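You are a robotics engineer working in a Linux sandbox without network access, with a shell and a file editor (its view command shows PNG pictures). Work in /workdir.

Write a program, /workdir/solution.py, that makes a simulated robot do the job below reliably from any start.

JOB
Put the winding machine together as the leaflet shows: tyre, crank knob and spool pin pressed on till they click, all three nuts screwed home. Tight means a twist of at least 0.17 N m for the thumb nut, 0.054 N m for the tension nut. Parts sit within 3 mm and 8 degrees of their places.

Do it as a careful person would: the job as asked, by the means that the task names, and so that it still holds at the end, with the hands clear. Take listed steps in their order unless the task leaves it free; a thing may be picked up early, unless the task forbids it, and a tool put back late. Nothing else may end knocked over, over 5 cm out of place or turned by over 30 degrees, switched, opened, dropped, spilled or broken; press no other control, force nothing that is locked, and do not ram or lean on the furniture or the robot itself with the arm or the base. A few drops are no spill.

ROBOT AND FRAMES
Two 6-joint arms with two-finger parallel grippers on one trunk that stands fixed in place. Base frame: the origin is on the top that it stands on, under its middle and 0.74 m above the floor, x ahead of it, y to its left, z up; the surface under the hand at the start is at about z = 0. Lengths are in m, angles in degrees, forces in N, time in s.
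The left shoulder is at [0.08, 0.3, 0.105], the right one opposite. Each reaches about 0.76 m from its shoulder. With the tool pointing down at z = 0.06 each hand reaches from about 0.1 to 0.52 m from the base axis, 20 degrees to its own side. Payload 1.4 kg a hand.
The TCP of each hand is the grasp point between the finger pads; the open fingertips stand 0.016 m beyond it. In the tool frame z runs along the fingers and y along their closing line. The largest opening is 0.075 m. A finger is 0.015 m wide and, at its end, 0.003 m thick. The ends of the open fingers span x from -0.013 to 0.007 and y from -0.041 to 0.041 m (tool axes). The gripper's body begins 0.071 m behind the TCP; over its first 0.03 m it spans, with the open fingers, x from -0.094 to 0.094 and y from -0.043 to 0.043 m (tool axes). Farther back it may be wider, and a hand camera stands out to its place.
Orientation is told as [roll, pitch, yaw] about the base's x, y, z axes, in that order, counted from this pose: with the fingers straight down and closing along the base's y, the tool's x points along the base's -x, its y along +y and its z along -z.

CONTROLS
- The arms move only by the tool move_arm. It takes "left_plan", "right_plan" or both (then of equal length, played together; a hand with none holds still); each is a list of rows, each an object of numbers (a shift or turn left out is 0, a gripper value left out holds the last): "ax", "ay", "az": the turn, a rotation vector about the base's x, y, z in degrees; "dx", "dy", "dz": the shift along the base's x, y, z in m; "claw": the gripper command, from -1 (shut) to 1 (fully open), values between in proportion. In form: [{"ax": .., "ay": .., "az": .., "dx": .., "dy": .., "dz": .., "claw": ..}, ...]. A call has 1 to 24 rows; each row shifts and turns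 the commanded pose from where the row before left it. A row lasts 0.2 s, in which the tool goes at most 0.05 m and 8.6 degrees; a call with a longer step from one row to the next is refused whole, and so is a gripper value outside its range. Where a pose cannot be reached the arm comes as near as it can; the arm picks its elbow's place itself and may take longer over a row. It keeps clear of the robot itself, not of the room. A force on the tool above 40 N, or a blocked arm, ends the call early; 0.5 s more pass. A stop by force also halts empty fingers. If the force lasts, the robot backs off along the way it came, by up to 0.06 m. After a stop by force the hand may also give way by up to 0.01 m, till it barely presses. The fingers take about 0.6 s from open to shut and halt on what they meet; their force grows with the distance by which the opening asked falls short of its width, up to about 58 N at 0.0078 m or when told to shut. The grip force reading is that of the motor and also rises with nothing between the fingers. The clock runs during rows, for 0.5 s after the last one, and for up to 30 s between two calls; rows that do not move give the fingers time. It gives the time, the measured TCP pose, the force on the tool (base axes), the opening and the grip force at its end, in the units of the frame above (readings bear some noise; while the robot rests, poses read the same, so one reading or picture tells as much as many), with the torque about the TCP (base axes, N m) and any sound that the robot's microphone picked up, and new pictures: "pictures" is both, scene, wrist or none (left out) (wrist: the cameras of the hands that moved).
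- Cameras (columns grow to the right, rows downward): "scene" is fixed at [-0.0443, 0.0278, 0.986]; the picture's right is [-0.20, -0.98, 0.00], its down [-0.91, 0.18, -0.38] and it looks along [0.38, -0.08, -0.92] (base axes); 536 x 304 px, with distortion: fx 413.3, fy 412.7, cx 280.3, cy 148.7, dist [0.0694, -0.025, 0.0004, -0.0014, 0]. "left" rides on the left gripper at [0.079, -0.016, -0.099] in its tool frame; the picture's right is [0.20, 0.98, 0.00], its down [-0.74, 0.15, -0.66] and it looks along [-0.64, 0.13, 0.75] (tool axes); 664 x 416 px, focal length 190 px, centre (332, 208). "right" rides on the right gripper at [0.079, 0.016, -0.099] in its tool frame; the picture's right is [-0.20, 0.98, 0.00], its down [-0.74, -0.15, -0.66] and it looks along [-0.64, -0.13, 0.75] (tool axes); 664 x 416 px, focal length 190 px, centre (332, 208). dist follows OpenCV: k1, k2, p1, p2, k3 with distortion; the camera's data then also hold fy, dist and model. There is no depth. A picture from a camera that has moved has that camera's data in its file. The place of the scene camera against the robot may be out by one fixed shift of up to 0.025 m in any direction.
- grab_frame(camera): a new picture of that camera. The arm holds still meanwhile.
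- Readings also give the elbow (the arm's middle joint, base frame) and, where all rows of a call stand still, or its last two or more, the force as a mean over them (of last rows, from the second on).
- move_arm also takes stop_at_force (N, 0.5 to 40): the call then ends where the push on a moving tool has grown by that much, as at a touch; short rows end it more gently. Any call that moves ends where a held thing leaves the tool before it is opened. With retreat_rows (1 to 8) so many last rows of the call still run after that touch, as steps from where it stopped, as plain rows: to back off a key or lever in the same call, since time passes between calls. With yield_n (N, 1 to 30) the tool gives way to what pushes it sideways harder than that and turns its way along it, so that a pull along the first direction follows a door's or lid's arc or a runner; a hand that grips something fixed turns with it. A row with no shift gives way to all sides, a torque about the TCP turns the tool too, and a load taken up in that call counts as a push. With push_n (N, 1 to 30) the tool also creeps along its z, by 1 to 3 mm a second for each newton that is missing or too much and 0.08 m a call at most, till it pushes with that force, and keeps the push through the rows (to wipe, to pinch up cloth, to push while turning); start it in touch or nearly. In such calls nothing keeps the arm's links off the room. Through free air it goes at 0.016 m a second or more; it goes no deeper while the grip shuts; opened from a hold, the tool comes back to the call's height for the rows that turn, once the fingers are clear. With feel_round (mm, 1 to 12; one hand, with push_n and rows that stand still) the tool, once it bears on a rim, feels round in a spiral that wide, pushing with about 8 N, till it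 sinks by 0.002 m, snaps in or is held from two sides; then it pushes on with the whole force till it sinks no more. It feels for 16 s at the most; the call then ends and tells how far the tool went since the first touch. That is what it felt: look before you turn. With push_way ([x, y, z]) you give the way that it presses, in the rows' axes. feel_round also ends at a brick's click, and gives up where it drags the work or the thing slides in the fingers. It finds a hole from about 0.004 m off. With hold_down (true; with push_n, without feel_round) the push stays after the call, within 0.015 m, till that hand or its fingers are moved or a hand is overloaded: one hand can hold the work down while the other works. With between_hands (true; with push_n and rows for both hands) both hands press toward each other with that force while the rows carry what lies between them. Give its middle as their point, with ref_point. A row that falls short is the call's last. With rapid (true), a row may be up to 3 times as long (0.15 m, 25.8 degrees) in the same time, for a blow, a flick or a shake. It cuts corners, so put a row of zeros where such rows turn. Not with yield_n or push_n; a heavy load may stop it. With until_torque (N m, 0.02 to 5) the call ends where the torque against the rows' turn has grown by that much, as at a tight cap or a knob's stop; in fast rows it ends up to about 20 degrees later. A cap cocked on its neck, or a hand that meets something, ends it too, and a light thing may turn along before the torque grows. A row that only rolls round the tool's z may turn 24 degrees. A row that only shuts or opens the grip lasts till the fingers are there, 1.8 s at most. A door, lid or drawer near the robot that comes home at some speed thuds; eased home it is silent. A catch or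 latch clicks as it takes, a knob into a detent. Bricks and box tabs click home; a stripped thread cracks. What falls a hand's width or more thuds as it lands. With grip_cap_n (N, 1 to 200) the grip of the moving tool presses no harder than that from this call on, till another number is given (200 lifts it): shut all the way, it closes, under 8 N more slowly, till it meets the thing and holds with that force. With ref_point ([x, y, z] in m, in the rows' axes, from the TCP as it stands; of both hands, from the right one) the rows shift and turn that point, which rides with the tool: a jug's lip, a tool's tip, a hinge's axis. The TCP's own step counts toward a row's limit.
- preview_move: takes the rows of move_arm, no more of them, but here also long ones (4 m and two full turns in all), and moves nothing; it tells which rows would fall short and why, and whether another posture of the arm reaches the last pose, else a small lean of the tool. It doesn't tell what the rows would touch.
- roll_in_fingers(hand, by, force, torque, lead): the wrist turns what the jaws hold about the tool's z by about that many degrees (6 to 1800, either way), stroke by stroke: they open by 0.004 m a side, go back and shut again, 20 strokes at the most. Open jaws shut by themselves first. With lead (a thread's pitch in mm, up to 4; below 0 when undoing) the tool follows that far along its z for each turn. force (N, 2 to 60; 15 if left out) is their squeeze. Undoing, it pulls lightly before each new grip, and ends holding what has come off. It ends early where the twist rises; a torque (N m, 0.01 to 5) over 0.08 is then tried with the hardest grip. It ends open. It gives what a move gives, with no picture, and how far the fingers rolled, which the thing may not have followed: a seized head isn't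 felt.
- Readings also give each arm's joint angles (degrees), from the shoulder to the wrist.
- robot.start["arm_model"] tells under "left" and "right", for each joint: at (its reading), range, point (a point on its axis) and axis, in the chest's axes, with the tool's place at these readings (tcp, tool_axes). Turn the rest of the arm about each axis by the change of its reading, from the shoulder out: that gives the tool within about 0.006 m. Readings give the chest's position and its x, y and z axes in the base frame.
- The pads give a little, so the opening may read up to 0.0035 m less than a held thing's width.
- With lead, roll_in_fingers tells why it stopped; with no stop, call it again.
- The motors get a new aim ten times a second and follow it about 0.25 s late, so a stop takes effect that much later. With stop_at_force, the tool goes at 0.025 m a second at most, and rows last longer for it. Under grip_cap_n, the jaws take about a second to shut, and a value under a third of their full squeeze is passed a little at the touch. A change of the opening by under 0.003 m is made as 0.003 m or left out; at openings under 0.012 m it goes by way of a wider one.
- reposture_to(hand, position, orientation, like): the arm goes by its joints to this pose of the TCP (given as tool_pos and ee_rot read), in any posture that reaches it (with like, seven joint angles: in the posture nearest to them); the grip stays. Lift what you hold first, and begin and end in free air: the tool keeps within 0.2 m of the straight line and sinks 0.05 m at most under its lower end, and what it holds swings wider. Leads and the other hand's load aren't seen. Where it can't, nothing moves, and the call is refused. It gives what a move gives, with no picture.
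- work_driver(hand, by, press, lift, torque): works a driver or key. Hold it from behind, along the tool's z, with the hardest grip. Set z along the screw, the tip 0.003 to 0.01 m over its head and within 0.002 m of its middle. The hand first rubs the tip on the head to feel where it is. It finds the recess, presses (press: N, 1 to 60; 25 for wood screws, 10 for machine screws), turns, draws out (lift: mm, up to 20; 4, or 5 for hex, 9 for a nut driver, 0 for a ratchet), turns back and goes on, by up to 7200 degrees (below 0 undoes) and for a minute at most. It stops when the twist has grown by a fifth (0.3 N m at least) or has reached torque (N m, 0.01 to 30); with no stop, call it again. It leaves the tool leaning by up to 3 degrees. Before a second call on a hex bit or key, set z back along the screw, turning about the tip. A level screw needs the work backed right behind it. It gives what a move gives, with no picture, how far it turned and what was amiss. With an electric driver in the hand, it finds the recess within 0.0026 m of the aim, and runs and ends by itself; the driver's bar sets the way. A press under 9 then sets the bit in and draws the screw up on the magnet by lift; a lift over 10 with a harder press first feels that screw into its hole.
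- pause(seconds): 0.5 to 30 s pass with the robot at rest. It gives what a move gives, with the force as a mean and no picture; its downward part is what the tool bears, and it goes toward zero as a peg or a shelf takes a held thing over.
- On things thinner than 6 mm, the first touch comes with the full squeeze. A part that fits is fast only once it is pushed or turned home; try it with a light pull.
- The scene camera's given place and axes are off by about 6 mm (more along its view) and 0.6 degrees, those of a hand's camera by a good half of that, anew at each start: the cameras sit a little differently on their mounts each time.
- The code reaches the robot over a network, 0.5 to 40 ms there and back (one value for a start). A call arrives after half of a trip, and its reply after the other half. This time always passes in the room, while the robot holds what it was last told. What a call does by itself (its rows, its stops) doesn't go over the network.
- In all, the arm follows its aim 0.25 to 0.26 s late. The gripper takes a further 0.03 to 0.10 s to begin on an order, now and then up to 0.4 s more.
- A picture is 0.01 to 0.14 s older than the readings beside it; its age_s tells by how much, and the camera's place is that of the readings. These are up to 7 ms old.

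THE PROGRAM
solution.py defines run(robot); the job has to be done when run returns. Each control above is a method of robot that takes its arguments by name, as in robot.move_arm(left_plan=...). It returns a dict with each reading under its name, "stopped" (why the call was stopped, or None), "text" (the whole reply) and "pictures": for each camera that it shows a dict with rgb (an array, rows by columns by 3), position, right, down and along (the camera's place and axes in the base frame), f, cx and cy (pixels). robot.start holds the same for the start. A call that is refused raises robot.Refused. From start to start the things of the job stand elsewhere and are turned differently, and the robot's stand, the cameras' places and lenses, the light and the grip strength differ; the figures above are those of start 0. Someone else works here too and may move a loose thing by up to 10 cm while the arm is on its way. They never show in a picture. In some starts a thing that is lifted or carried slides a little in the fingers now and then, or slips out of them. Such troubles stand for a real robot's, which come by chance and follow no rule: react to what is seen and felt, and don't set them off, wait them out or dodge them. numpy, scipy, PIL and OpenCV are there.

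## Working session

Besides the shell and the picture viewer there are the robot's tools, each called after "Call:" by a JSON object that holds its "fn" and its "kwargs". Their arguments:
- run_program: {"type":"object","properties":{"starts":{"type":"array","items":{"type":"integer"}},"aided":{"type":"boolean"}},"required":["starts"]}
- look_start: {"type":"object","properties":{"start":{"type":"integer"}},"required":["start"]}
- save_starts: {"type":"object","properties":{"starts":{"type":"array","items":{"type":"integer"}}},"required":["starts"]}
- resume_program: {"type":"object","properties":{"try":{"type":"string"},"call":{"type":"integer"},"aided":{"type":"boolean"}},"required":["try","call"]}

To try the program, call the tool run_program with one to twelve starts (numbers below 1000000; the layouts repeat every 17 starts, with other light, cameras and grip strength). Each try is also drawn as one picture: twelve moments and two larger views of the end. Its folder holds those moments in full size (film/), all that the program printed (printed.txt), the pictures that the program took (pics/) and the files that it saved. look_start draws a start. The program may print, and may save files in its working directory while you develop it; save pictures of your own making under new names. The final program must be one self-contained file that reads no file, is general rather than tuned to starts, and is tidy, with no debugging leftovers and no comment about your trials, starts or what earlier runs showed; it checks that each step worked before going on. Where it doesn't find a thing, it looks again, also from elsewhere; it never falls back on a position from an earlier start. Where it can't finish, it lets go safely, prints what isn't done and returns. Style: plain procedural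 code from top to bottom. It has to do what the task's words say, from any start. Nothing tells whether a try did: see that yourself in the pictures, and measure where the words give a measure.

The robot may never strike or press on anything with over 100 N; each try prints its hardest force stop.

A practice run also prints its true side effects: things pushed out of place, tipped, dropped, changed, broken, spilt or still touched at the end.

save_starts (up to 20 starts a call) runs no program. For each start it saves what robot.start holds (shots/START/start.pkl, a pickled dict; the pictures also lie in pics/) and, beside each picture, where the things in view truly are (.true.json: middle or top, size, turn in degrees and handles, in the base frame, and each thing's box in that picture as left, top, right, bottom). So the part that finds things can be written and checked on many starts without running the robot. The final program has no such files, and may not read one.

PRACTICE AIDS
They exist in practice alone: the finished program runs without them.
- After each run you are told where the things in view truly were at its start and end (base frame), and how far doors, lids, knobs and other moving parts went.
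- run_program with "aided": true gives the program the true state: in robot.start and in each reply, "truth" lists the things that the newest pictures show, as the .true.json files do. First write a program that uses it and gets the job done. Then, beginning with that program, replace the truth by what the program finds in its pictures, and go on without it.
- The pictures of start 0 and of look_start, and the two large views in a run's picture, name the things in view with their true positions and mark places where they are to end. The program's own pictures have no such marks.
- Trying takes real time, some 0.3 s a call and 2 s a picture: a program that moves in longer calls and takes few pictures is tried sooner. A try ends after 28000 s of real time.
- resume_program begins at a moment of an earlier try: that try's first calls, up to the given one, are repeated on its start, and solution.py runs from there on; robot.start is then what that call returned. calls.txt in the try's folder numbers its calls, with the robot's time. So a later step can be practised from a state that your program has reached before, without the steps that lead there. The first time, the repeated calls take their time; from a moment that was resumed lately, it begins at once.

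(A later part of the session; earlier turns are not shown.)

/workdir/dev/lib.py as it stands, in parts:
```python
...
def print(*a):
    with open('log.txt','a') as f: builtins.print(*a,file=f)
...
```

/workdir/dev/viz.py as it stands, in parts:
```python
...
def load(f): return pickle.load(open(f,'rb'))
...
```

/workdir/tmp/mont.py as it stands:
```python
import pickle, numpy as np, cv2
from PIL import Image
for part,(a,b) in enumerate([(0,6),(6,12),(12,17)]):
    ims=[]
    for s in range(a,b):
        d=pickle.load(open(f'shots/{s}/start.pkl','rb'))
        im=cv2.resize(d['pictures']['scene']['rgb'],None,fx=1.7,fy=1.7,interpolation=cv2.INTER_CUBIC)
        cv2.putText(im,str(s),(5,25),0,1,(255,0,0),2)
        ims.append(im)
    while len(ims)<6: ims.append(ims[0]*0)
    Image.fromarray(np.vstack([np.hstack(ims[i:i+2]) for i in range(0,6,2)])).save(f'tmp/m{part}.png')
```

```bash
cd /workdir; for s in 1 14; do echo == $s; grep -n "=====\|LOOK\|PICK\|meet\|miss\|SEEK\|NOT\|blocked\|fall short" runs/023_start$s/log.txt | cut -c1-330 | head -40; done
```

```text
== 1
195:===== spindle sim 172 real 271 cpu 35 rss 242
200:LOOK spindle [(0.29, array([127.8, 260.6,  26. ]), 0), (0.27, array([126.5, 260.4,  24.3]), 0)] true [131. 259.  23.] t0
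229:SEEK spindle None [(0.33, array([130., 258.,  23.])), (0.12, array([414., 337.,  28.])), (0.11, array([470., 189.,  29.])), (0.1, array([284., -42.,  35.]))] true [131. 259.  23.] t0
234:LOOK spindle [(0.32, array([132.7, 261.6,  23.8]), 0), (0.32, array([132.7, 261.6,  23.9]), 0)] true [131. 259.  23.] t0
264:SEEK spindle None [(0.24, array([ 234., -228.,   29.])), (0.17, array([538.,  92.,  23.])), (0.16, array([536.,  74.,  22.])), (0.11, array([ 428., -258.,   30.]))] true [131. 259.  23.] t0
269:LOOK spindle [(0.16, array([ 234.2, -226.2,   28.5]), 0), (0.15, array([ 231.4, -226.5,   28.4]), 0)] true [131. 259.  23.] t0
275:LOOK spindle [(0.12, array([546.1,  88. ,  25.3]), 0)] true [131. 259.  23.] t0
304:SEEK spindle (25, 50, 75, 90, 105, 140, 180) [(0.29, array([128., 259.,  24.])), (0.22, array([537., -47.,  24.])), (0.22, array([486., 185.,   9.])), (0.2, array([536.,  25.,  23.]))] true [131. 259.  23.] t0
309:LOOK spindle [(0.36, array([132.4, 260.5,  24.3]), 0), (0.35, array([132.4, 260.6,  24. ]), 0)] true [131. 259.  23.] t0
310:  #249 t317.1 l  n8 d[-78.   58.9   0.3] c45 -> p[146.6 257.2  82.5] F[ 0 -3  1] T[0.0, 0.02, 0.05] w45.0 g0  left hand out of reach, approached as far as the arm can: row 6 (row 6: the arm would meet the robot's body; short by 0.008 m and 2.0 degrees)
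312:PICK spindle merit 0.43 [-0.3 -1.   0.1] {'cost': 1.7, 'direct': 0.0, 'lean': -5.0, 'opening': 25.9, 'room': 4.5, 'rise': 1.4} yaw 15
313:  #251 t317.8 l  n1 d[ -8.3   2.  -14.7] c26 -> p[142.5 258.7  77.1] F[ 1 -1  1] T[0.05, 0.05, 0.06] w25.8 g0  left hand out of reach, approached as far as the arm can: row 1 (row 1: the arm would meet the robot's body; short by 0.01 m and 2.0 degrees)
314:  #252 t318.7 l  n4 d[ -4.1  -0.2 -37.3] -> p[141.  258.3  64.5] F[0 0 1] T[0.07, 0.01, -0.01] w25.8 g0  left hand out of reach, approached as far as the arm can: row 2 (row 2: the arm would meet the robot's body; short by 0.006 m and 0.0 degrees)
315:  #253 t319.5 l  n1 d[ -2.8   0.  -28.8] -> p[140.9 258.3  64.5] F[0 0 0] T[0.05, 0.04, 0.01] w25.8 g0  left hand out of reach, approached as far as the arm can: row 1 (row 1: the arm would meet the robot's body; short by 0.028 m and 1.0 degrees)
316:  #254 t320.2 l  n1 d[ -2.7   0.  -28.8] -> p[140.9 258.3  64.5] F[0 0 1] T[0.05, 0.0, -0.01] w25.8 g0  left hand out of reach, approached as far as the arm can: row 1 (row 1: the arm would meet the robot's body; short by 0.029 m and 1.0 degrees)
317:  #255 t320.9 l  n1 d[ -2.7   0.  -28.8] -> p[140.9 258.3  64.5] F[0 1 1] T[0.04, -0.01, 0.01] w25.8 g0  left hand out of reach, approached as far as the arm can: row 1 (row 1: the arm would meet the robot's body; short by 0.03 m and 1.0 degrees)
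318:  miss [ 2.2 -0.5 28.8]
321:NOT PICKED spindle False
326:LOOK spindle [(0.26, array([132.3, 260.4,  24.6]), 0), (0.26, array([132.4, 260.5,  24.3]), 0)] true [131. 259.  23.] t0
355:SEEK spindle (25, 50, 75, 90, 105, 140, 180) [(0.26, array([533., -51.,  11.])), (0.26, array([ 55., 372.,  16.])), (0.23, array([128., 258.,  24.])), (0.22, array([523., 128.,  22.]))] true [131. 259.  23.] t0
361:LOOK spindle [(0.18, array([530.7, -49.5,  12.6]), 90)] true [131. 259.  23.] t0
367:LOOK spindle [(0.09, array([ 45.2, 378.2,  18.8]), 76), (0.07, array([ 71.8, 389.5,  22.9]), 0)] true [131. 259.  23.] t0
372:LOOK spindle [(0.25, array([134. , 259. ,  25.6]), 0), (0.24, array([133.9, 260.4,  23.9]), 0)] true [131. 259.  23.] t0
402:SEEK spindle (25, 50, 75, 90, 105, 140, 180) [(0.33, array([520.,  97.,  17.])), (0.3, array([526., 110.,  11.])), (0.27, array([  60., -371.,   19.])), (0.27, array([ 234., -242.,   21.]))] true [131. 259.  23.] t0
408:LOOK spindle [(0.18, array([530.5,  86. ,  14.6]), 74)] true [131. 259.  23.] t0
415:  #344 t486.1 r  n24 d[-72.2  13.5  -4.7] -> p[ 142.2 -299.5  149.5] F[-2  0  1] T[0.01, 0.0, -0.03] w60.0 g0  right hand out of reach, approached as far as the arm can: row 6 (row 6: the arm would meet the robot's body; short by 0.004 m and 2.0 degrees)
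419:LOOK spindle [(0.22, array([  69.5, -379.1,   16.3]), 78), (0.19, array([  77.7, -395.9,   17.6]), 142)] true [131. 259.  23.] t0
424:LOOK spindle [(0.23, array([ 229.8, -227.8,   18.7]), 91), (0.21, array([ 236.3, -245. ,   18.8]), 78)] true [131. 259.  23.] t0
454:SEEK spindle (25, 50, 75, 90, 105, 140, 180) [(0.3, array([ 55., 366.,  20.])), (0.23, array([537., -50.,  23.])), (0.22, array([535.,  24.,  22.])), (0.21, array([521., 135.,  23.]))] true [131. 259.  23.] t0
459:LOOK spindle [(0.09, array([ 73.4, 388.3,  23.3]), 0), (0.08, array([ 51.7, 354. ,  20.1]), 75)] true [131. 259.  23.] t0
465:LOOK spindle [(0.17, array([524.3, -45.9,  19.9]), 53)] true [131. 259.  23.] t0
471:LOOK spindle [(0.08, array([536.1,  16.6,  22.1]), 49)] true [131. 259.  23.] t0
== 14
168:===== spindle sim 162 real 242 cpu 36 rss 244
174:LOOK spindle [(0.55, array([205.2, 162.1,  29.6]), 0), (0.54, array([205.2, 162.1,  29.5]), 0)] true [204. 162.  29.] t0
177:PICK spindle merit 0.52 [-0.3  0.5 -0.2] {'cost': 0.0, 'direct': 1.0, 'lean': 0.0, 'opening': 25.9, 'room': 4.5, 'rise': 0.7} yaw -45
183:  miss [ 0.4  0.1 -1.3]
207:===== tyre sim 193 real 269 cpu 36 rss 244
212:LOOK tyre [(0.73, array([ 75. , 154.9,   4.4]), 0)] true [ 74. 154.   5.] t0
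213:  #153 t203.7 l  n14 d[ -3.6  33.6 -35. ] c50 -> p[ 74.7 142.9  66.5] F[ 0 -4  5] T[1.48, 0.18, -0.02] w50.2 g0  left hand out of reach, approached as far as the arm can: row 14 (row 14: the arm would meet the robot's body; short by 0.02 m and 0.0 degrees)
215:PICK tyre merit 0.56 [ 0.3 -0.7  0.1] {'cost': 0.0, 'direct': 1.0, 'lean': 0.0, 'opening': 39.7, 'room': 4.5, 'rise': 0.7} yaw -90
216:  #155 t204.5 l  n1 d[  0.9  -2.7 -29.8] c40 -> p[ 74.9 142.8  66.6] F[ 0 -1  3] T[0.61, 0.08, 0.02] w40.3 g0  left hand out of reach, approached as far as the arm can: row 1 (row 1: the arm would meet the robot's body; short by 0.033 m and 1.0 degrees)
217:  #156 t205.2 l  n4 d[  0.4  -3.  -39.9] -> p[ 74.9 142.8  66.6] F[ 0 -2  3] T[0.49, 0.04, 0.06] w40.3 g0  left hand out of reach, approached as far as the arm can: row 1 (row 1: the arm would meet the robot's body; short by 0.009 m and 0.0 degrees)
218:  #157 t205.9 l  n1 d[  0.2  -3.1 -43.9] -> p[ 74.9 142.8  66.6] F[ 1 -1  2] T[0.48, 0.06, 0.0] w40.3 g0  left hand out of reach, approached as far as the arm can: row 1 (row 1: the arm would meet the robot's body; short by 0.045 m and 1.0 degrees)
219:  #158 t206.6 l  n1 d[  0.2  -3.1 -43.9] -> p[ 74.9 142.8  66.6] F[ 0 -2  2] T[0.49, 0.03, 0.0] w40.3 g0  left hand out of reach, approached as far as the arm can: row 1 (row 1: the arm would meet the robot's body; short by 0.043 m and 1.0 degrees)
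220:  #159 t207.3 l  n1 d[  0.2  -3.1 -43.9] -> p[ 74.9 142.8  66.6] F[ 0 -1  2] T[0.43, 0.04, 0.0] w40.3 g0  left hand out of reach, approached as far as the arm can: row 1 (row 1: the arm would meet the robot's body; short by 0.044 m and 1.0 degrees)
221:  miss [-1.4  1.8 43.9]
225:NOT PICKED tyre False
230:LOOK tyre [(0.54, array([ 75.5, 154.6,   4.1]), 0)] true [ 74. 154.   5.] t0
233:PICK tyre merit 0.58 [-0.5 -0.6  0. ] {'cost': 0.0, 'direct': 1.0, 'lean': 0.0, 'opening': 39.7, 'room': 4.5, 'rise': 0.4} yaw -75
237:  #172 t223.6 l  n1 d[ 2.1  4.6 -3.4] -> p[ 73.2 135.   25.2] F[-1 -6  6] T[1.17, 0.12, 0.26] w39.4 g0  left hand out of reach, approached as far as the arm can: row 1 (row 1: the arm would meet the robot's body; short by 0.006 m and 1.0 degrees)
238:  #173 t224.3 l  n1 d[ 2.2  4.6 -3.4] -> p[ 73.2 135.   25.2] F[-1 -7  6] T[1.25, 0.11, 0.21] w39.4 g0  left hand out of reach, approached as far as the arm can: row 1 (row 1: the arm would meet the robot's body; short by 0.007 m and 1.0 degrees)
239:  miss [-2.1 -4.7  3.1]
243:NOT PICKED tyre False
248:LOOK tyre [(0.41, array([ 75. , 154.4,   3.7]), 0)] true [ 74. 154.   5.] t0
249:  #181 t237.8 l  n14 d[ -4.4  33.6 -35.9] c50 -> p[ 77.2 143.2  66.8] F[ 0 -2  4] T[1.3, 0.29, -0.05] w49.3 g0  left hand out of reach, approached as far as the arm can: row 14 (row 14: the arm would meet the robot's body; short by 0.024 m and 0.0 degrees)
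251:PICK tyre merit 0.59 [ 0.8 -0.5  0.2] {'cost': 0.0, 'direct': 1.0, 'lean': 0.0, 'opening': 39.7, 'room': 4.5, 'rise': -0.0} yaw -90
252:  #183 t239.0 l  n1 d[ -1.3  -3.4 -30.7] c40 -> p[ 77.5 143.3  66.5] F[ 0 -1  2] T[0.48, 0.06, 0.02] w39.4 g0  left hand out of reach, approached as far as the arm can: row 1 (row 1: the arm would meet the robot's body; short by 0.032 m and 1.0 degrees)
253:  #184 t239.8 l  n4 d[ -1.9  -3.7 -40.5] -> p[ 77.5 143.3  66.5] F[-1  0  2] T[0.42, 0.05, 0.01] w39.4 g0  left hand out of reach, approached as far as the arm can: row 1 (row 1: the arm would meet the robot's body; short by 0.011 m and 0.0 degrees)
254:  #185 t240.5 l  n1 d[ -2.   -3.9 -44.5] -> p[ 77.5 143.3  66.5] F[0 0 2] T[0.39, 0.04, 0.01] w39.4 g0  left hand out of reach, approached as far as the arm can: row 1 (row 1: the arm would meet the robot's body; short by 0.047 m and 1.0 degrees)
255:  #186 t241.2 l  n1 d[ -2.   -3.9 -44.5] -> p[ 77.5 143.3  66.5] F[1 0 2] T[0.39, 0.02, 0.01] w39.4 g0  left hand out of reach, approached as far as the arm can: row 1 (row 1: the arm would meet the robot's body; short by 0.044 m and 1.0 degrees)
256:  #187 t241.9 l  n1 d[ -2.   -3.9 -44.5] -> p[ 77.5 143.3  66.5] F[ 1 -1  1] T[0.39, 0.05, -0.01] w39.4 g0  left hand out of reach, approached as far as the arm can: row 1 (row 1: the arm would meet the robot's body; short by 0.043 m and 1.0 degrees)
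257:  miss [ 0.7  2.5 44.5]
260:NOT PICKED tyre False
265:LOOK tyre [(0.3, array([ 75.6, 154.9,   3.4]), 0)] true [ 74. 154.   5.] t0
268:PICK tyre merit 0.59 [-0.3 -1.1  0.7] {'cost': 0.0, 'direct': 1.0, 'lean': 0.0, 'opening': 39.7, 'room': 4.5, 'rise': -0.3} yaw -75
271:  #198 t257.2 l  n1 d[ 0.9  4.1 -6.2] -> p[ 74.  135.4  26. ] F[ 0 -4  5] T[0.7, 0.07, 0.21] w39.4 g0  left hand out of reach, approached as far as the arm can: row 1 (row 1: the arm would meet the robot's body; short by 0.004 m and 0.0 degrees)
272:  #199 t257.9 l  n1 d[ 1.3  4.  -4.3] -> p[ 74.  135.5  26. ] F[ 0 -4  5] T[0.99, 0.08, 0.17] w39.4 g0  left hand out of reach, approached as far as the arm can: row 1 (row 1: the arm would meet the robot's body; short by 0.006 m and 1.0 degrees)
273:  #200 t258.6 l  n1 d[ 1.3  3.9 -4.3] -> p[ 74.  135.5  26. ] F[ 0 -5  5] T[1.09, 0.08, 0.22] w39.4 g0  left hand out of reach, approached as far as the arm can: row 1 (row 1: the arm would meet the robot's body; short by 0.006 m and 1.0 degrees)
274:  miss [-1.4 -4.1  4.1]
278:NOT PICKED tyre False
283:LOOK tyre [(0.23, array([ 75. , 154.7,   3.4]), 0)] true [ 74. 154.   5.] t0
312:SEEK tyre None [(0.18, array([ 74., 154.,   4.])), (0.05, array([314., 212.,   9.])), (0.05, array([240.,  70.,  10.])), (0.03, array([319., 107.,   8.]))] true [ 74. 154.   5.] t0
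```

```bash
cd /workdir; for s in 7 4; do echo == $s; awk '/===== knob/{f=1} f' runs/023_start$s/log.txt | grep -A32 -m1 "  crank merit" | cut -c1-300; done
```

```text
== 7
  crank merit 0.53 found 0.64 yaw 1.6 [ 53.5 -20.8  69. ] true [ 38. -20.] y4 t6 z[48, 72]
  #156 t192.9 l  n1 d[-0.6 -2.   0.6] -> p[202.6   5.9 104.4] F[ 1 -3  0] T[0.07, 0.01, -0.01] w15.4 g51  
  #157 t193.7 l  n1 d[-0.3  1.   2.7] -> p[201.8   6.5 105.8] F[ 0 -1 -1] T[0.03, -0.06, -0.02] w15.4 g50  
  #158 t194.4 l  n1 d[0.4 0.6 1.7] -> p[202.3   6.7 109.1] F[ 0 -1  0] T[0.0, -0.04, 0.0] w15.4 g51  
  #159 t195.2 l  n1 d[ 0.1  0.4 -1.7] -> p[201.3   7.2 108.6] F[ 2 -1  1] T[0.01, -0.06, 0.01] w15.4 g51  
  #160 t195.9 l  n1 d[ 1.2  0.1 -1.1] -> p[201.7   7.4 108.6] F[0 0 0] T[-0.01, 0.01, -0.02] w15.4 g50  
TRY knob (0, 0) start [-1.  -0.   1.1 -0.2  0.1 -0. ]
  #161 t198.5 l  n10 d[0. 0. 0.] {'push_n': 5, 'push_way': [-0.010946672971600258, -0.010744038120852176, -0.9998823610783973]}-> p[201.4   6.9  91.7] F[ 1 -3  7] T[0.03, -0.08, -0.01] w15.4 g50  
  #162 t201.4 l  n12 d[0. 0. 0.] {'push_n': 22, 'push_way': [-0.0109881835027708, -0.01066880970979671, -0.9998827112830212]}-> p[200.1   8.2  88.8] F[-1  0 20] T[0.12, -0.26, 0.04] w15.4 g50  
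  PRESS 22 -5.8171606462008025 0
  #163 t218.2 l  n12 d[0. 0. 0.] {'push_n': 28, 'push_way': [-0.011007094377811125, -0.010684025226361415, -0.9998823408173185], 'feel_round': 3}-> p[200.8   9.   89.4] F[-4  2 10] T[-0.01, -0.23, 0.06] w15.4 g50  the left tool went since the first touch: [0.0002, 0.0004, -0.0001]
  PRESS 28 -5.431226374483379 0
  pushed to -5.4 (want < 4.0 of 10.0) [-1.8  1.9 -5.5 -2.1 -0.9 -0.6]
  #164 t218.9 l  n1 d[0.1 0.1 8.1] -> p[200.9   8.9  89.9] F[-2  2  8] T[0.01, -0.15, 0.04] w15.4 g50  
  #165 t219.7 l  n1 d[0.1 0.1 6.1] -> p[201.2   8.8  90.7] F[-2  3  2] T[0.05, -0.04, 0.02] w15.4 g51  
  #166 t220.4 l  n1 d[0. 0. 2.] -> p[201.4   8.8  90.9] F[-2  3  2] T[-0.02, -0.05, 0.03] w15.4 g50  
  #167 t221.8 l  n1 d[0. 0. 0.] c23 -> p[201.    8.5  91.1] F[0 0 1] T[0.05, 0.0, 0.02] w23.5 g0  
  #168 t222.9 l  n3 d[ 1.9 -2.4 26.8] -> p[204.3   9.1 111. ] F[-2  3 -2] T[-0.03, -0.03, 0.03] w23.5 g0  
  #169 t223.7 l  n1 d[-0.7 -2.7  6.8] -> p[205.    6.2 113.7] F[ 1 -2  0] T[0.02, 0.01, 0.01] w23.5 g0  
  #170 t224.4 l  n1 d[-1.6 -0.2  4.4] -> p[203.3   5.6 120.7] F[ 2 -2  0] T[-0.04, 0.03, -0.01] w23.5 g0  
  #171 t226.2 l  n1 d[0. 0. 0.] c0 {'grip_cap_n': 10}-> p[204.5   6.  121.1] F[-2  3 -4] T[-0.03, 0.01, 0.01] w0.0 g0  
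  #172 t226.9 l  n1 d[-1.3  0.1 -2.5] -> p[204.    6.2 120.7] F[1 0 3] T[0.1, 0.03, 0.06] w0.0 g0  
  #173 t227.7 l  n1 d[-0.9 -0.  -2.2] -> p[201.8   6.4 119.2] F[1 0 0] T[0.01, -0.01, -0.03] w0.0 g0  
  #174 t228.4 l  n1 d[ 0.8 -0.2 -1.2] -> p[202.3   6.8 117.2] F[ 1 -1  1] T[0.07, 0.03, 0.03] w0.0 g0  
  #175 t231.0 l  n10 d[0. 0. 0.] {'push_n': 5, 'push_way': [-0.010958336315942726, -0.01079642412270476, -0.9998816690445672]}-> p[199.1   6.8 101.1] F[ 1 -2  4] T[0.05, -0.01, -0.05] w0.0 g0  
  PRESS 5 -7.333947417109933 0
  #176 t233.5 l  n10 d[0. 0. 0.] {'push_n': 22, 'push_way': [-0.011015116896245873, -0.010714037008936273, -0.9998819313352618]}-> p[196.2   7.9  51.5] F[ 0 -3  9] T[-0.11, -0.06, -0.01] w0.0 g0  
  PRESS 22 -56.4838495626533 0
  #177 t236.1 l  n10 d[0. 0. 0.] {'push_n': 30, 'push_way': [-0.011191025147761461, -0.010447205522424024, -0.9998828015587199]}-> p[181.7  19.1  37.8] F[-2  1 25] T[-0.31, -0.25, -0.05] w0.0 g0  
  PRESS 30 -70.49856018241644 0
  #178 t237.2 l  n3 d[ 0.2  0.2 20.2] -> p[182.1  18.9  38.3] F[-4  5 14] T[-0.19, -0.04, 0.01] w0.0 g0  
  #179 t238.2 l  n2 d[ 0.1  0.1 11. ] -> p[184.   17.7  39.6] F[-6  6  7] T[-0.12, -0.04, -0.04] w0.0 g0  
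  #180 t238.9 l  n1 d[0.1 0.1 5.4] -> p[189.   14.7  41.6] F[-4  3  7] T[-0.05, 0.03, 0.05] w0.0 g0  
== 4
  crank merit 0.51 found 0.60 yaw 2.9 [ 54.4 -20.9  68.3] true [ 39. -21.] y5 t4 z[48, 70]
  #145 t174.2 l  n1 d[-1.3 -1.6 -3.2] -> p[171.   44.6 107. ] F[0 0 2] T[0.01, 0.07, -0.07] w15.5 g52  
TRY knob (0, 0) start [-0.3  0.1 -0.3  0.2  0.1 -0.1]
  #146 t176.7 l  n10 d[0. 0. 0.] {'push_n': 5, 'push_way': [-0.013584217343606866, -0.01397587089061349, -0.9998100539962631]}-> p[171.   44.5  94. ] F[ 1 -2  8] T[0.04, -0.02, 0.03] w15.5 g51  
  #147 t179.6 l  n12 d[0. 0. 0.] {'push_n': 22, 'push_way': [-0.013558199250367928, -0.014054027657221642, -0.9998093115888136]}-> p[169.5  44.6  91. ] F[ 0 -2 21] T[0.08, -0.35, -0.05] w15.7 g51  
  PRESS 22 -3.606125678715544 0
  #148 t196.3 l  n12 d[0. 0. 0.] {'push_n': 28, 'push_way': [-0.01355404809626783, -0.014056933501845711, -0.9998093270222721], 'feel_round': 3}-> p[169.5  45.6  91.6] F[ 0 -2 10] T[0.02, -0.2, 0.06] w15.7 g51  the left tool went since the first touch: [-0.0004, 0.0004, -0.0002]
  PRESS 28 -3.0874049811795006 0
  pushed to -3.1 (want < 4.0 of 10.0) [-2.1  1.  -3.1 -1.3 -1.2 -0.1]
  #149 t197.1 l  n1 d[0.1 0.1 8.4] -> p[169.9  46.1  92.3] F[-2  2  3] T[-0.01, -0.14, 0.05] w15.7 g51  
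  #150 t197.8 l  n1 d[0.  0.  2.1] -> p[170.   46.1  92.4] F[-1  2  3] T[-0.02, -0.09, 0.09] w15.7 g51  
  #151 t198.5 l  n1 d[0.  0.  2.2] -> p[169.7  46.3  93.1] F[-2  3  2] T[-0.01, -0.06, 0.08] w15.7 g51  
  #152 t199.7 l  n1 d[0. 0. 0.] c24 -> p[168.8  49.   88.3] F[ 0  1 -2] T[-0.03, -0.03, 0.02] w23.6 g0  
  #153 t200.9 l  n3 d[ 3.1 -5.6 32.1] -> p[170.9  43.9 119.6] F[-1  2 -1] T[-0.01, -0.04, -0.01] w23.6 g0  
  #154 t202.7 l  n1 d[0. 0. 0.] c0 {'grip_cap_n': 10}-> p[169.7  43.6 119.4] F[1 0 0] T[-0.02, -0.03, -0.03] w0.0 g0  
  #155 t203.4 l  n1 d[ 1.9 -0.6  1.2] -> p[170.8  43.9 119.5] F[ 0  0 -1] T[0.0, 0.01, 0.0] w0.0 g0  
  #156 t204.1 l  n1 d[ 1.2 -0.7  1. ] -> p[172.   42.2 120.4] F[0 0 0] T[0.02, 0.05, 0.04] w0.0 g0  
  #157 t206.8 l  n10 d[0. 0. 0.] {'push_n': 5, 'push_way': [-0.013634985391860685, -0.01391700281948466, -0.9998101840879029]}-> p[170.8  40.3 104.3] F[-1 -3  8] T[0.04, -0.03, 0.05] w0.0 g0  
  PRESS 5 -7.058030019034518 0
  #158 t209.3 l  n10 d[0. 0. 0.] {'push_n': 22, 'push_way': [-0.013601340459563805, -0.014017601105867101, -0.9998092370032096]}-> p[170.2  39.2  52.9] F[ 1 -4  8] T[0.0, -0.01, 0.0] w0.0 g0  
  PRESS 22 -57.78799720589622 0
  #159 t211.8 l  n10 d[0. 0. 0.] {'push_n': 30, 'push_way': [-0.013475321096183037, -0.014408578561173262, -0.9998053853551706]}-> p[168.7  41.2  50. ] F[ 0  0 27] T[0.04, -0.11, 0.01] w0.0 g0  
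  PRESS 30 -61.17450198113783 0
  #160 t213.0 l  n3 d[ 0.3  0.3 21.3] -> p[170.   39.8  52. ] F[-2  2 14] T[-0.03, -0.07, 0.04] w0.0 g0  
  #161 t213.9 l  n2 d[ 0.1  0.2 10.9] -> p[170.1  39.9  52.6] F[-1  4  8] T[-0.09, -0.06, -0.01] w0.0 g0  
  #162 t214.6 l  n1 d[0.1 0.1 6. ] -> p[170.2  40.2  52.9] F[-3  4  4] T[-0.01, -0.06, 0.01] w0.0 g0  
  #163 t215.3 l  n1 d[0.  0.  2.8] -> p[169.7  40.4  53.3] F[-1  2  2] T[-0.1, -0.03, 0.01] w0.0 g0  
  #164 t216.0 l  n1 d[0.1 0.1 8. ] -> p[169.9  42.1  56.3] F[ 0  0 -1] T[-0.08, 0.05, 0.06] w0.0 g0  
  #165 t216.8 l  n1 d[ 0.2 -1.5  5. ] -> p[172.2  40.5  58.4] F[ 2 -5  0] T[0.03, 0.01, 0.01] w0.0 g0  
  #166 t222.3 l  n1 d[0. 0. 0.] c35 -> p[168.4  38.4  60. ] F[-3  1  0] T[0.1, -0.62, -0.11] w26.6 g0  
  #167 t223.2 l  n2 d[ 0.3  0.3 22. ] -> p[171.   40.5  70. ] F[-4  4 -9] T[0.08, -0.48, -0.11] w28.3 g0  
  #168 t224.1 l  n2 d[-1.6 -1.5 12.2] -> p[172.7  39.7  76.3] F[ -3   4 -14] T[-0.07, -0.27, -0.09] w28.4 g0  
  shot 32 l
```

```bash
cd /workdir; ls runs/017_start*/ runs/016_start*/ | head -40; head -c 2500 runs/017_start0/log.txt; python - <<'E'
import pickle,numpy as np
d=pickle.load(open('/workdir/shots/0/start.pkl','rb'))
np.set_printoptions(precision=3,suppress=True)
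for h in('left','right'):
    m=d['arm_model'][h]
    for k in m: print(h,k,np.array(m[k]).tolist())
E
```

```text
runs/016_start0/:
calls.txt
film
film.png
log.txt
pics
printed.txt
solution.py

runs/016_start5/:
calls.txt
film
film.png
log.txt
pics
printed.txt
sh
solution.py

runs/017_start0/:
calls.txt
film
film.png
log.txt
pics
printed.txt
solution.py

runs/017_start5/:
calls.txt
film
film.png
log.txt
pics
printed.txt
probe.pkl
solution.py

runs/017_start7/:
calls.txt
  #1 t1.4 l  n4 d[-102.9  -73.    12.3] -> p[292.2 222.9 121. ] F[ 5 -1  2] T[0.05, 0.0, 0.07] w75.1 g0  
Q 0.3 0.3 -90 -60:ok -50:ok -40:ok -20:ok 0:ok 30:ok 40:ok 50:1, 2J0.003
Q 0.3 0.3 0 -60:1, 2J0.069 -50:1, 2J0.056 -40:1J0.031 -20:ok 0:ok 30:ok 40:ok 50:ok
Q 0.3 0.3 90 -60:ok -50:ok -40:ok -20:ok 0:ok 30:ok 40:ok 50:1, 2J0.002
Q 0.25 0.1 -130 -60:ok -50:ok -40:ok -20:ok 0:ok 30:ok 40:ok 50:ok
Q 0.25 0.1 -40 -60:1, 2J0.1 -50:1, 2J0.084 -40:1, 2J0.059 -20:ok 0:ok 30:ok 40:ok 50:ok
Q 0.25 0.1 50 -60:ok -50:ok -40:ok -20:ok 0:ok 30:ok 40:ok 50:1, 2J0.009
Q 0.15 0.1 -150 -60:1, 2B0.03 -50:1, 2B0.023 -40:1, 2B0.01 -20:ok 0:ok 30:ok 40:ok 50:ok
Q 0.15 0.1 -65 -60:1, 2J0.118 -50:1, 2J0.084 -40:1J0.027 -20:ok 0:ok 30:2B0.033 40:1, 2B0.049 50:1, 2B0.074
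Q 0.15 0.1 20 -60:ok -50:ok -40:ok -20:ok 0:ok 30:2B0.02 40:1, 2B0.004 50:1, 20.007
left at [0.42, 25.74, 0.0, 76.89, 79.71, 89.74, 0.41]
left range [[-148.0, 173.0], [-88.0, 118.0], [0.0, 0.0], [2.0, 175.0], [-88.0, 88.0], [2.0, 178.0], [-118.0, 118.0]]
left point [[0.06, 0.3, -0.0409], [0.08, 0.2998, 0.0], [0.08, 0.2998, 0.0], [0.1947, 0.299, 0.2378], [0.4468, 0.2971, 0.2428], [0.4833, 0.2969, 0.1673], [0.4424, 0.297, 0.1336]]
left axis [[0.0, 0.0, -1.0], [0.0073, 1.0, 0.0], [0.0, 0.0, 0.0], [0.0073, 1.0, 0.0], [0.0073, 1.0, 0.0], [0.9991, -0.0073, -0.0408], [0.0408, 0.0043, 0.9992]]
left slides [False, False, False, False, False, False, False]
left tcp [0.3931, 0.2965, 0.0045]
left tool_axes [[-0.9992, 0.0001, 0.0408], [-0.0001, 1.0, -0.0043], [-0.0408, -0.0043, -0.9992]]
right at [0.4, 26.6, 0.0, 73.74, 81.31, 89.72, 0.32]
right range [[-148.0, 173.0], [-88.0, 118.0], [0.0, 0.0], [2.0, 175.0], [-88.0, 88.0], [2.0, 178.0], [-118.0, 118.0]]
right point [[0.06, -0.3, -0.0409], [0.08, -0.2998, 0.0], [0.08, -0.2998, 0.0], [0.1982, -0.299, 0.2361], [0.45, -0.2973, 0.2511], [0.4874, -0.2971, 0.176], [0.4469, -0.2972, 0.1419]]
right axis [[0.0, 0.0, 1.0], [-0.0069, 1.0, 0.0], [0.0, 0.0, 0.0], [-0.0069, 1.0, 0.0], [-0.0069, 1.0, 0.0], [-0.9996, -0.0069, 0.0289], [-0.0289, 0.0047, -0.9996]]
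right slides [False, False, False, False, False, False, False]
right tcp [0.3991, -0.2966, 0.0122]
right tool_axes [[-0.9996, -0.0012, 0.0289], [-0.0011, 1.0, 0.0047], [-0.0289, 0.0047, -0.9996]]
```

```bash
cd /workdir; ls tmp | tr '\n' ' '; cat tmp/u1.py; cat dev/mont.py; python dev/mont.py 023_start1 3 0 0.7 38 39 54 55 56 57 2>&1 | tail -3; grep -n "shot" runs/023_start1/log.txt | sed -n 48,60p | tr '\n' ' '
```

```text
a.png a.py b.png ba.py c1.py cal.pkl cal0.pkl cal16.pkl cal5.pkl cal7.pkl cal8.pkl cal9.pkl col0.pkl col9.pkl e1.py fing.pkl fing.py fitall.py fp.py g.py g2.py h.py leaf_bot.png leaf_mid.png leaf_top.png m0.png m1.png m2.png m2.py m3.py m4.py model.py mont.py o1 o2 par_bearing bar.pkl par_crank arm.pkl par_crank knob.pkl par_drive wheel.pkl par_rubber tyre.pkl par_spacer.pkl par_spool pin.pkl par_steel bobbin.pkl par_tension disc.pkl par_tension nut.pkl par_thumb nut.pkl par_winder spindle.pkl par_winder spool.pkl patch.py pl.py posts.py rect.py sc.py sc2.py scan0.pkl scan1.pkl scan10.pkl scan11.pkl scan12.pkl scan13.pkl scan14.pkl scan15.pkl scan16.pkl scan2.pkl scan3.pkl scan4.pkl scan5.pkl scan6.pkl scan7.pkl scan8.pkl scan9.pkl side.pkl src_ctx4 sv.py t1.py t2.py t2a.txt t2b.txt t3.py t4.py time.txt top.py u1.py u2.py u3.py v.py x.txt import sys; sys.path.insert(0,'/workdir/dev')
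from harness import *
import core; from core import *
core.check=check
class Fake:
    def preview_move(s,**k): return {}
for s in map(int,sys.argv[1:]):
    f=Fake(); f.start=pickle.load(open('/workdir/shots/%d/start.pkl'%s,'rb')); H['truth']={}; prestock(core,f,s); t0=time.time()
    print('==',s,'spare %.0f'%(reach_to_spare(cell['places'][-1])*1e3), cell['places'][-1][:2,3]*1e3, round(yaw_of(cell['places'][-1])))
    for _ in range(4):
        d=plan_drag(cell['places'][-1]) if reach_to_spare(cell['places'][-1])<15*MM else None
        if d is None: break
        move_base(dragged(cell['places'][-1],*d)[-1])
    print('  final spare %.0f  %.1fs'%(reach_to_spare(cell['places'][-1])*1e3,time.time()-t0),end=' ')
    for name,post,h,e,d in STEPS:
      for t in cell['things']:
        if t['name']==name and t['pose'] is not None and 'd' not in t:
            t['d']=1; t0=time.time(); A=t['arm']; w=plan_grasp(A,t,cell['places'][-1]@frame(np.r_[post,h]*MM))
            if w is None: print(name,'NONE t%.0f r%.2f'%(tilt_of(t['pose']),radius_from(A,t['pose'][:3,3])),end=' | '); break
            if not w['direct'] or w['room']<3:
                print(name,'t%.0f l%d room%.1f'%(tilt_of(t['pose']),w['lean'],w['room']),end=' ')
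                if not w['direct']:
                    t['held']=inv(w['tool'])@w['pose']; t['pose']=None; A['width']=0.016; r=plan_rest(A,t); print('->',None if r is None else round(tilt_of(r[0])),end=' ')
                print('%.1fs'%(time.time()-t0),end=' | ')
            t['pose']=None; break
    print(flush=True)
import sys;sys.path.insert(0,'/workdir/dev')
from viz import *
# usage: mont.py run cols half k n1 n2 ...   crops round the fingertips
d=sys.argv[1]; cols,half,k=int(sys.argv[2]),int(sys.argv[3]),float(sys.argv[4]); ims=[];lab=[]
for n in sys.argv[5:]:
    dd=d
    if ':' in n: dd,n=n.split(':')
    im=cv2.imread('/workdir/runs/%s/sh/%03d.png'%(dd,int(n)))[::-1,::-1,::-1]
    if half: im=im[max(0,228-half):228+half,332-half:332+half]
    ims.append(cv2.resize(im,None,fx=k,fy=k,interpolation=cv2.INTER_CUBIC)); lab.append(n)
sheet(ims,cols,'/workdir/tmp/a.png',lab)
126:  shot 47 l 128:  shot 48 l 130:  shot 49 l 132:  shot 50 l 146:  shot 51 l 162:  shot 52 l 165:  shot 53 l 168:  shot 54 l 172:  shot 55 l 186:  shot 56 l 189:  shot 57 l 192:  shot 58 l 197:  shot 59 l 
```

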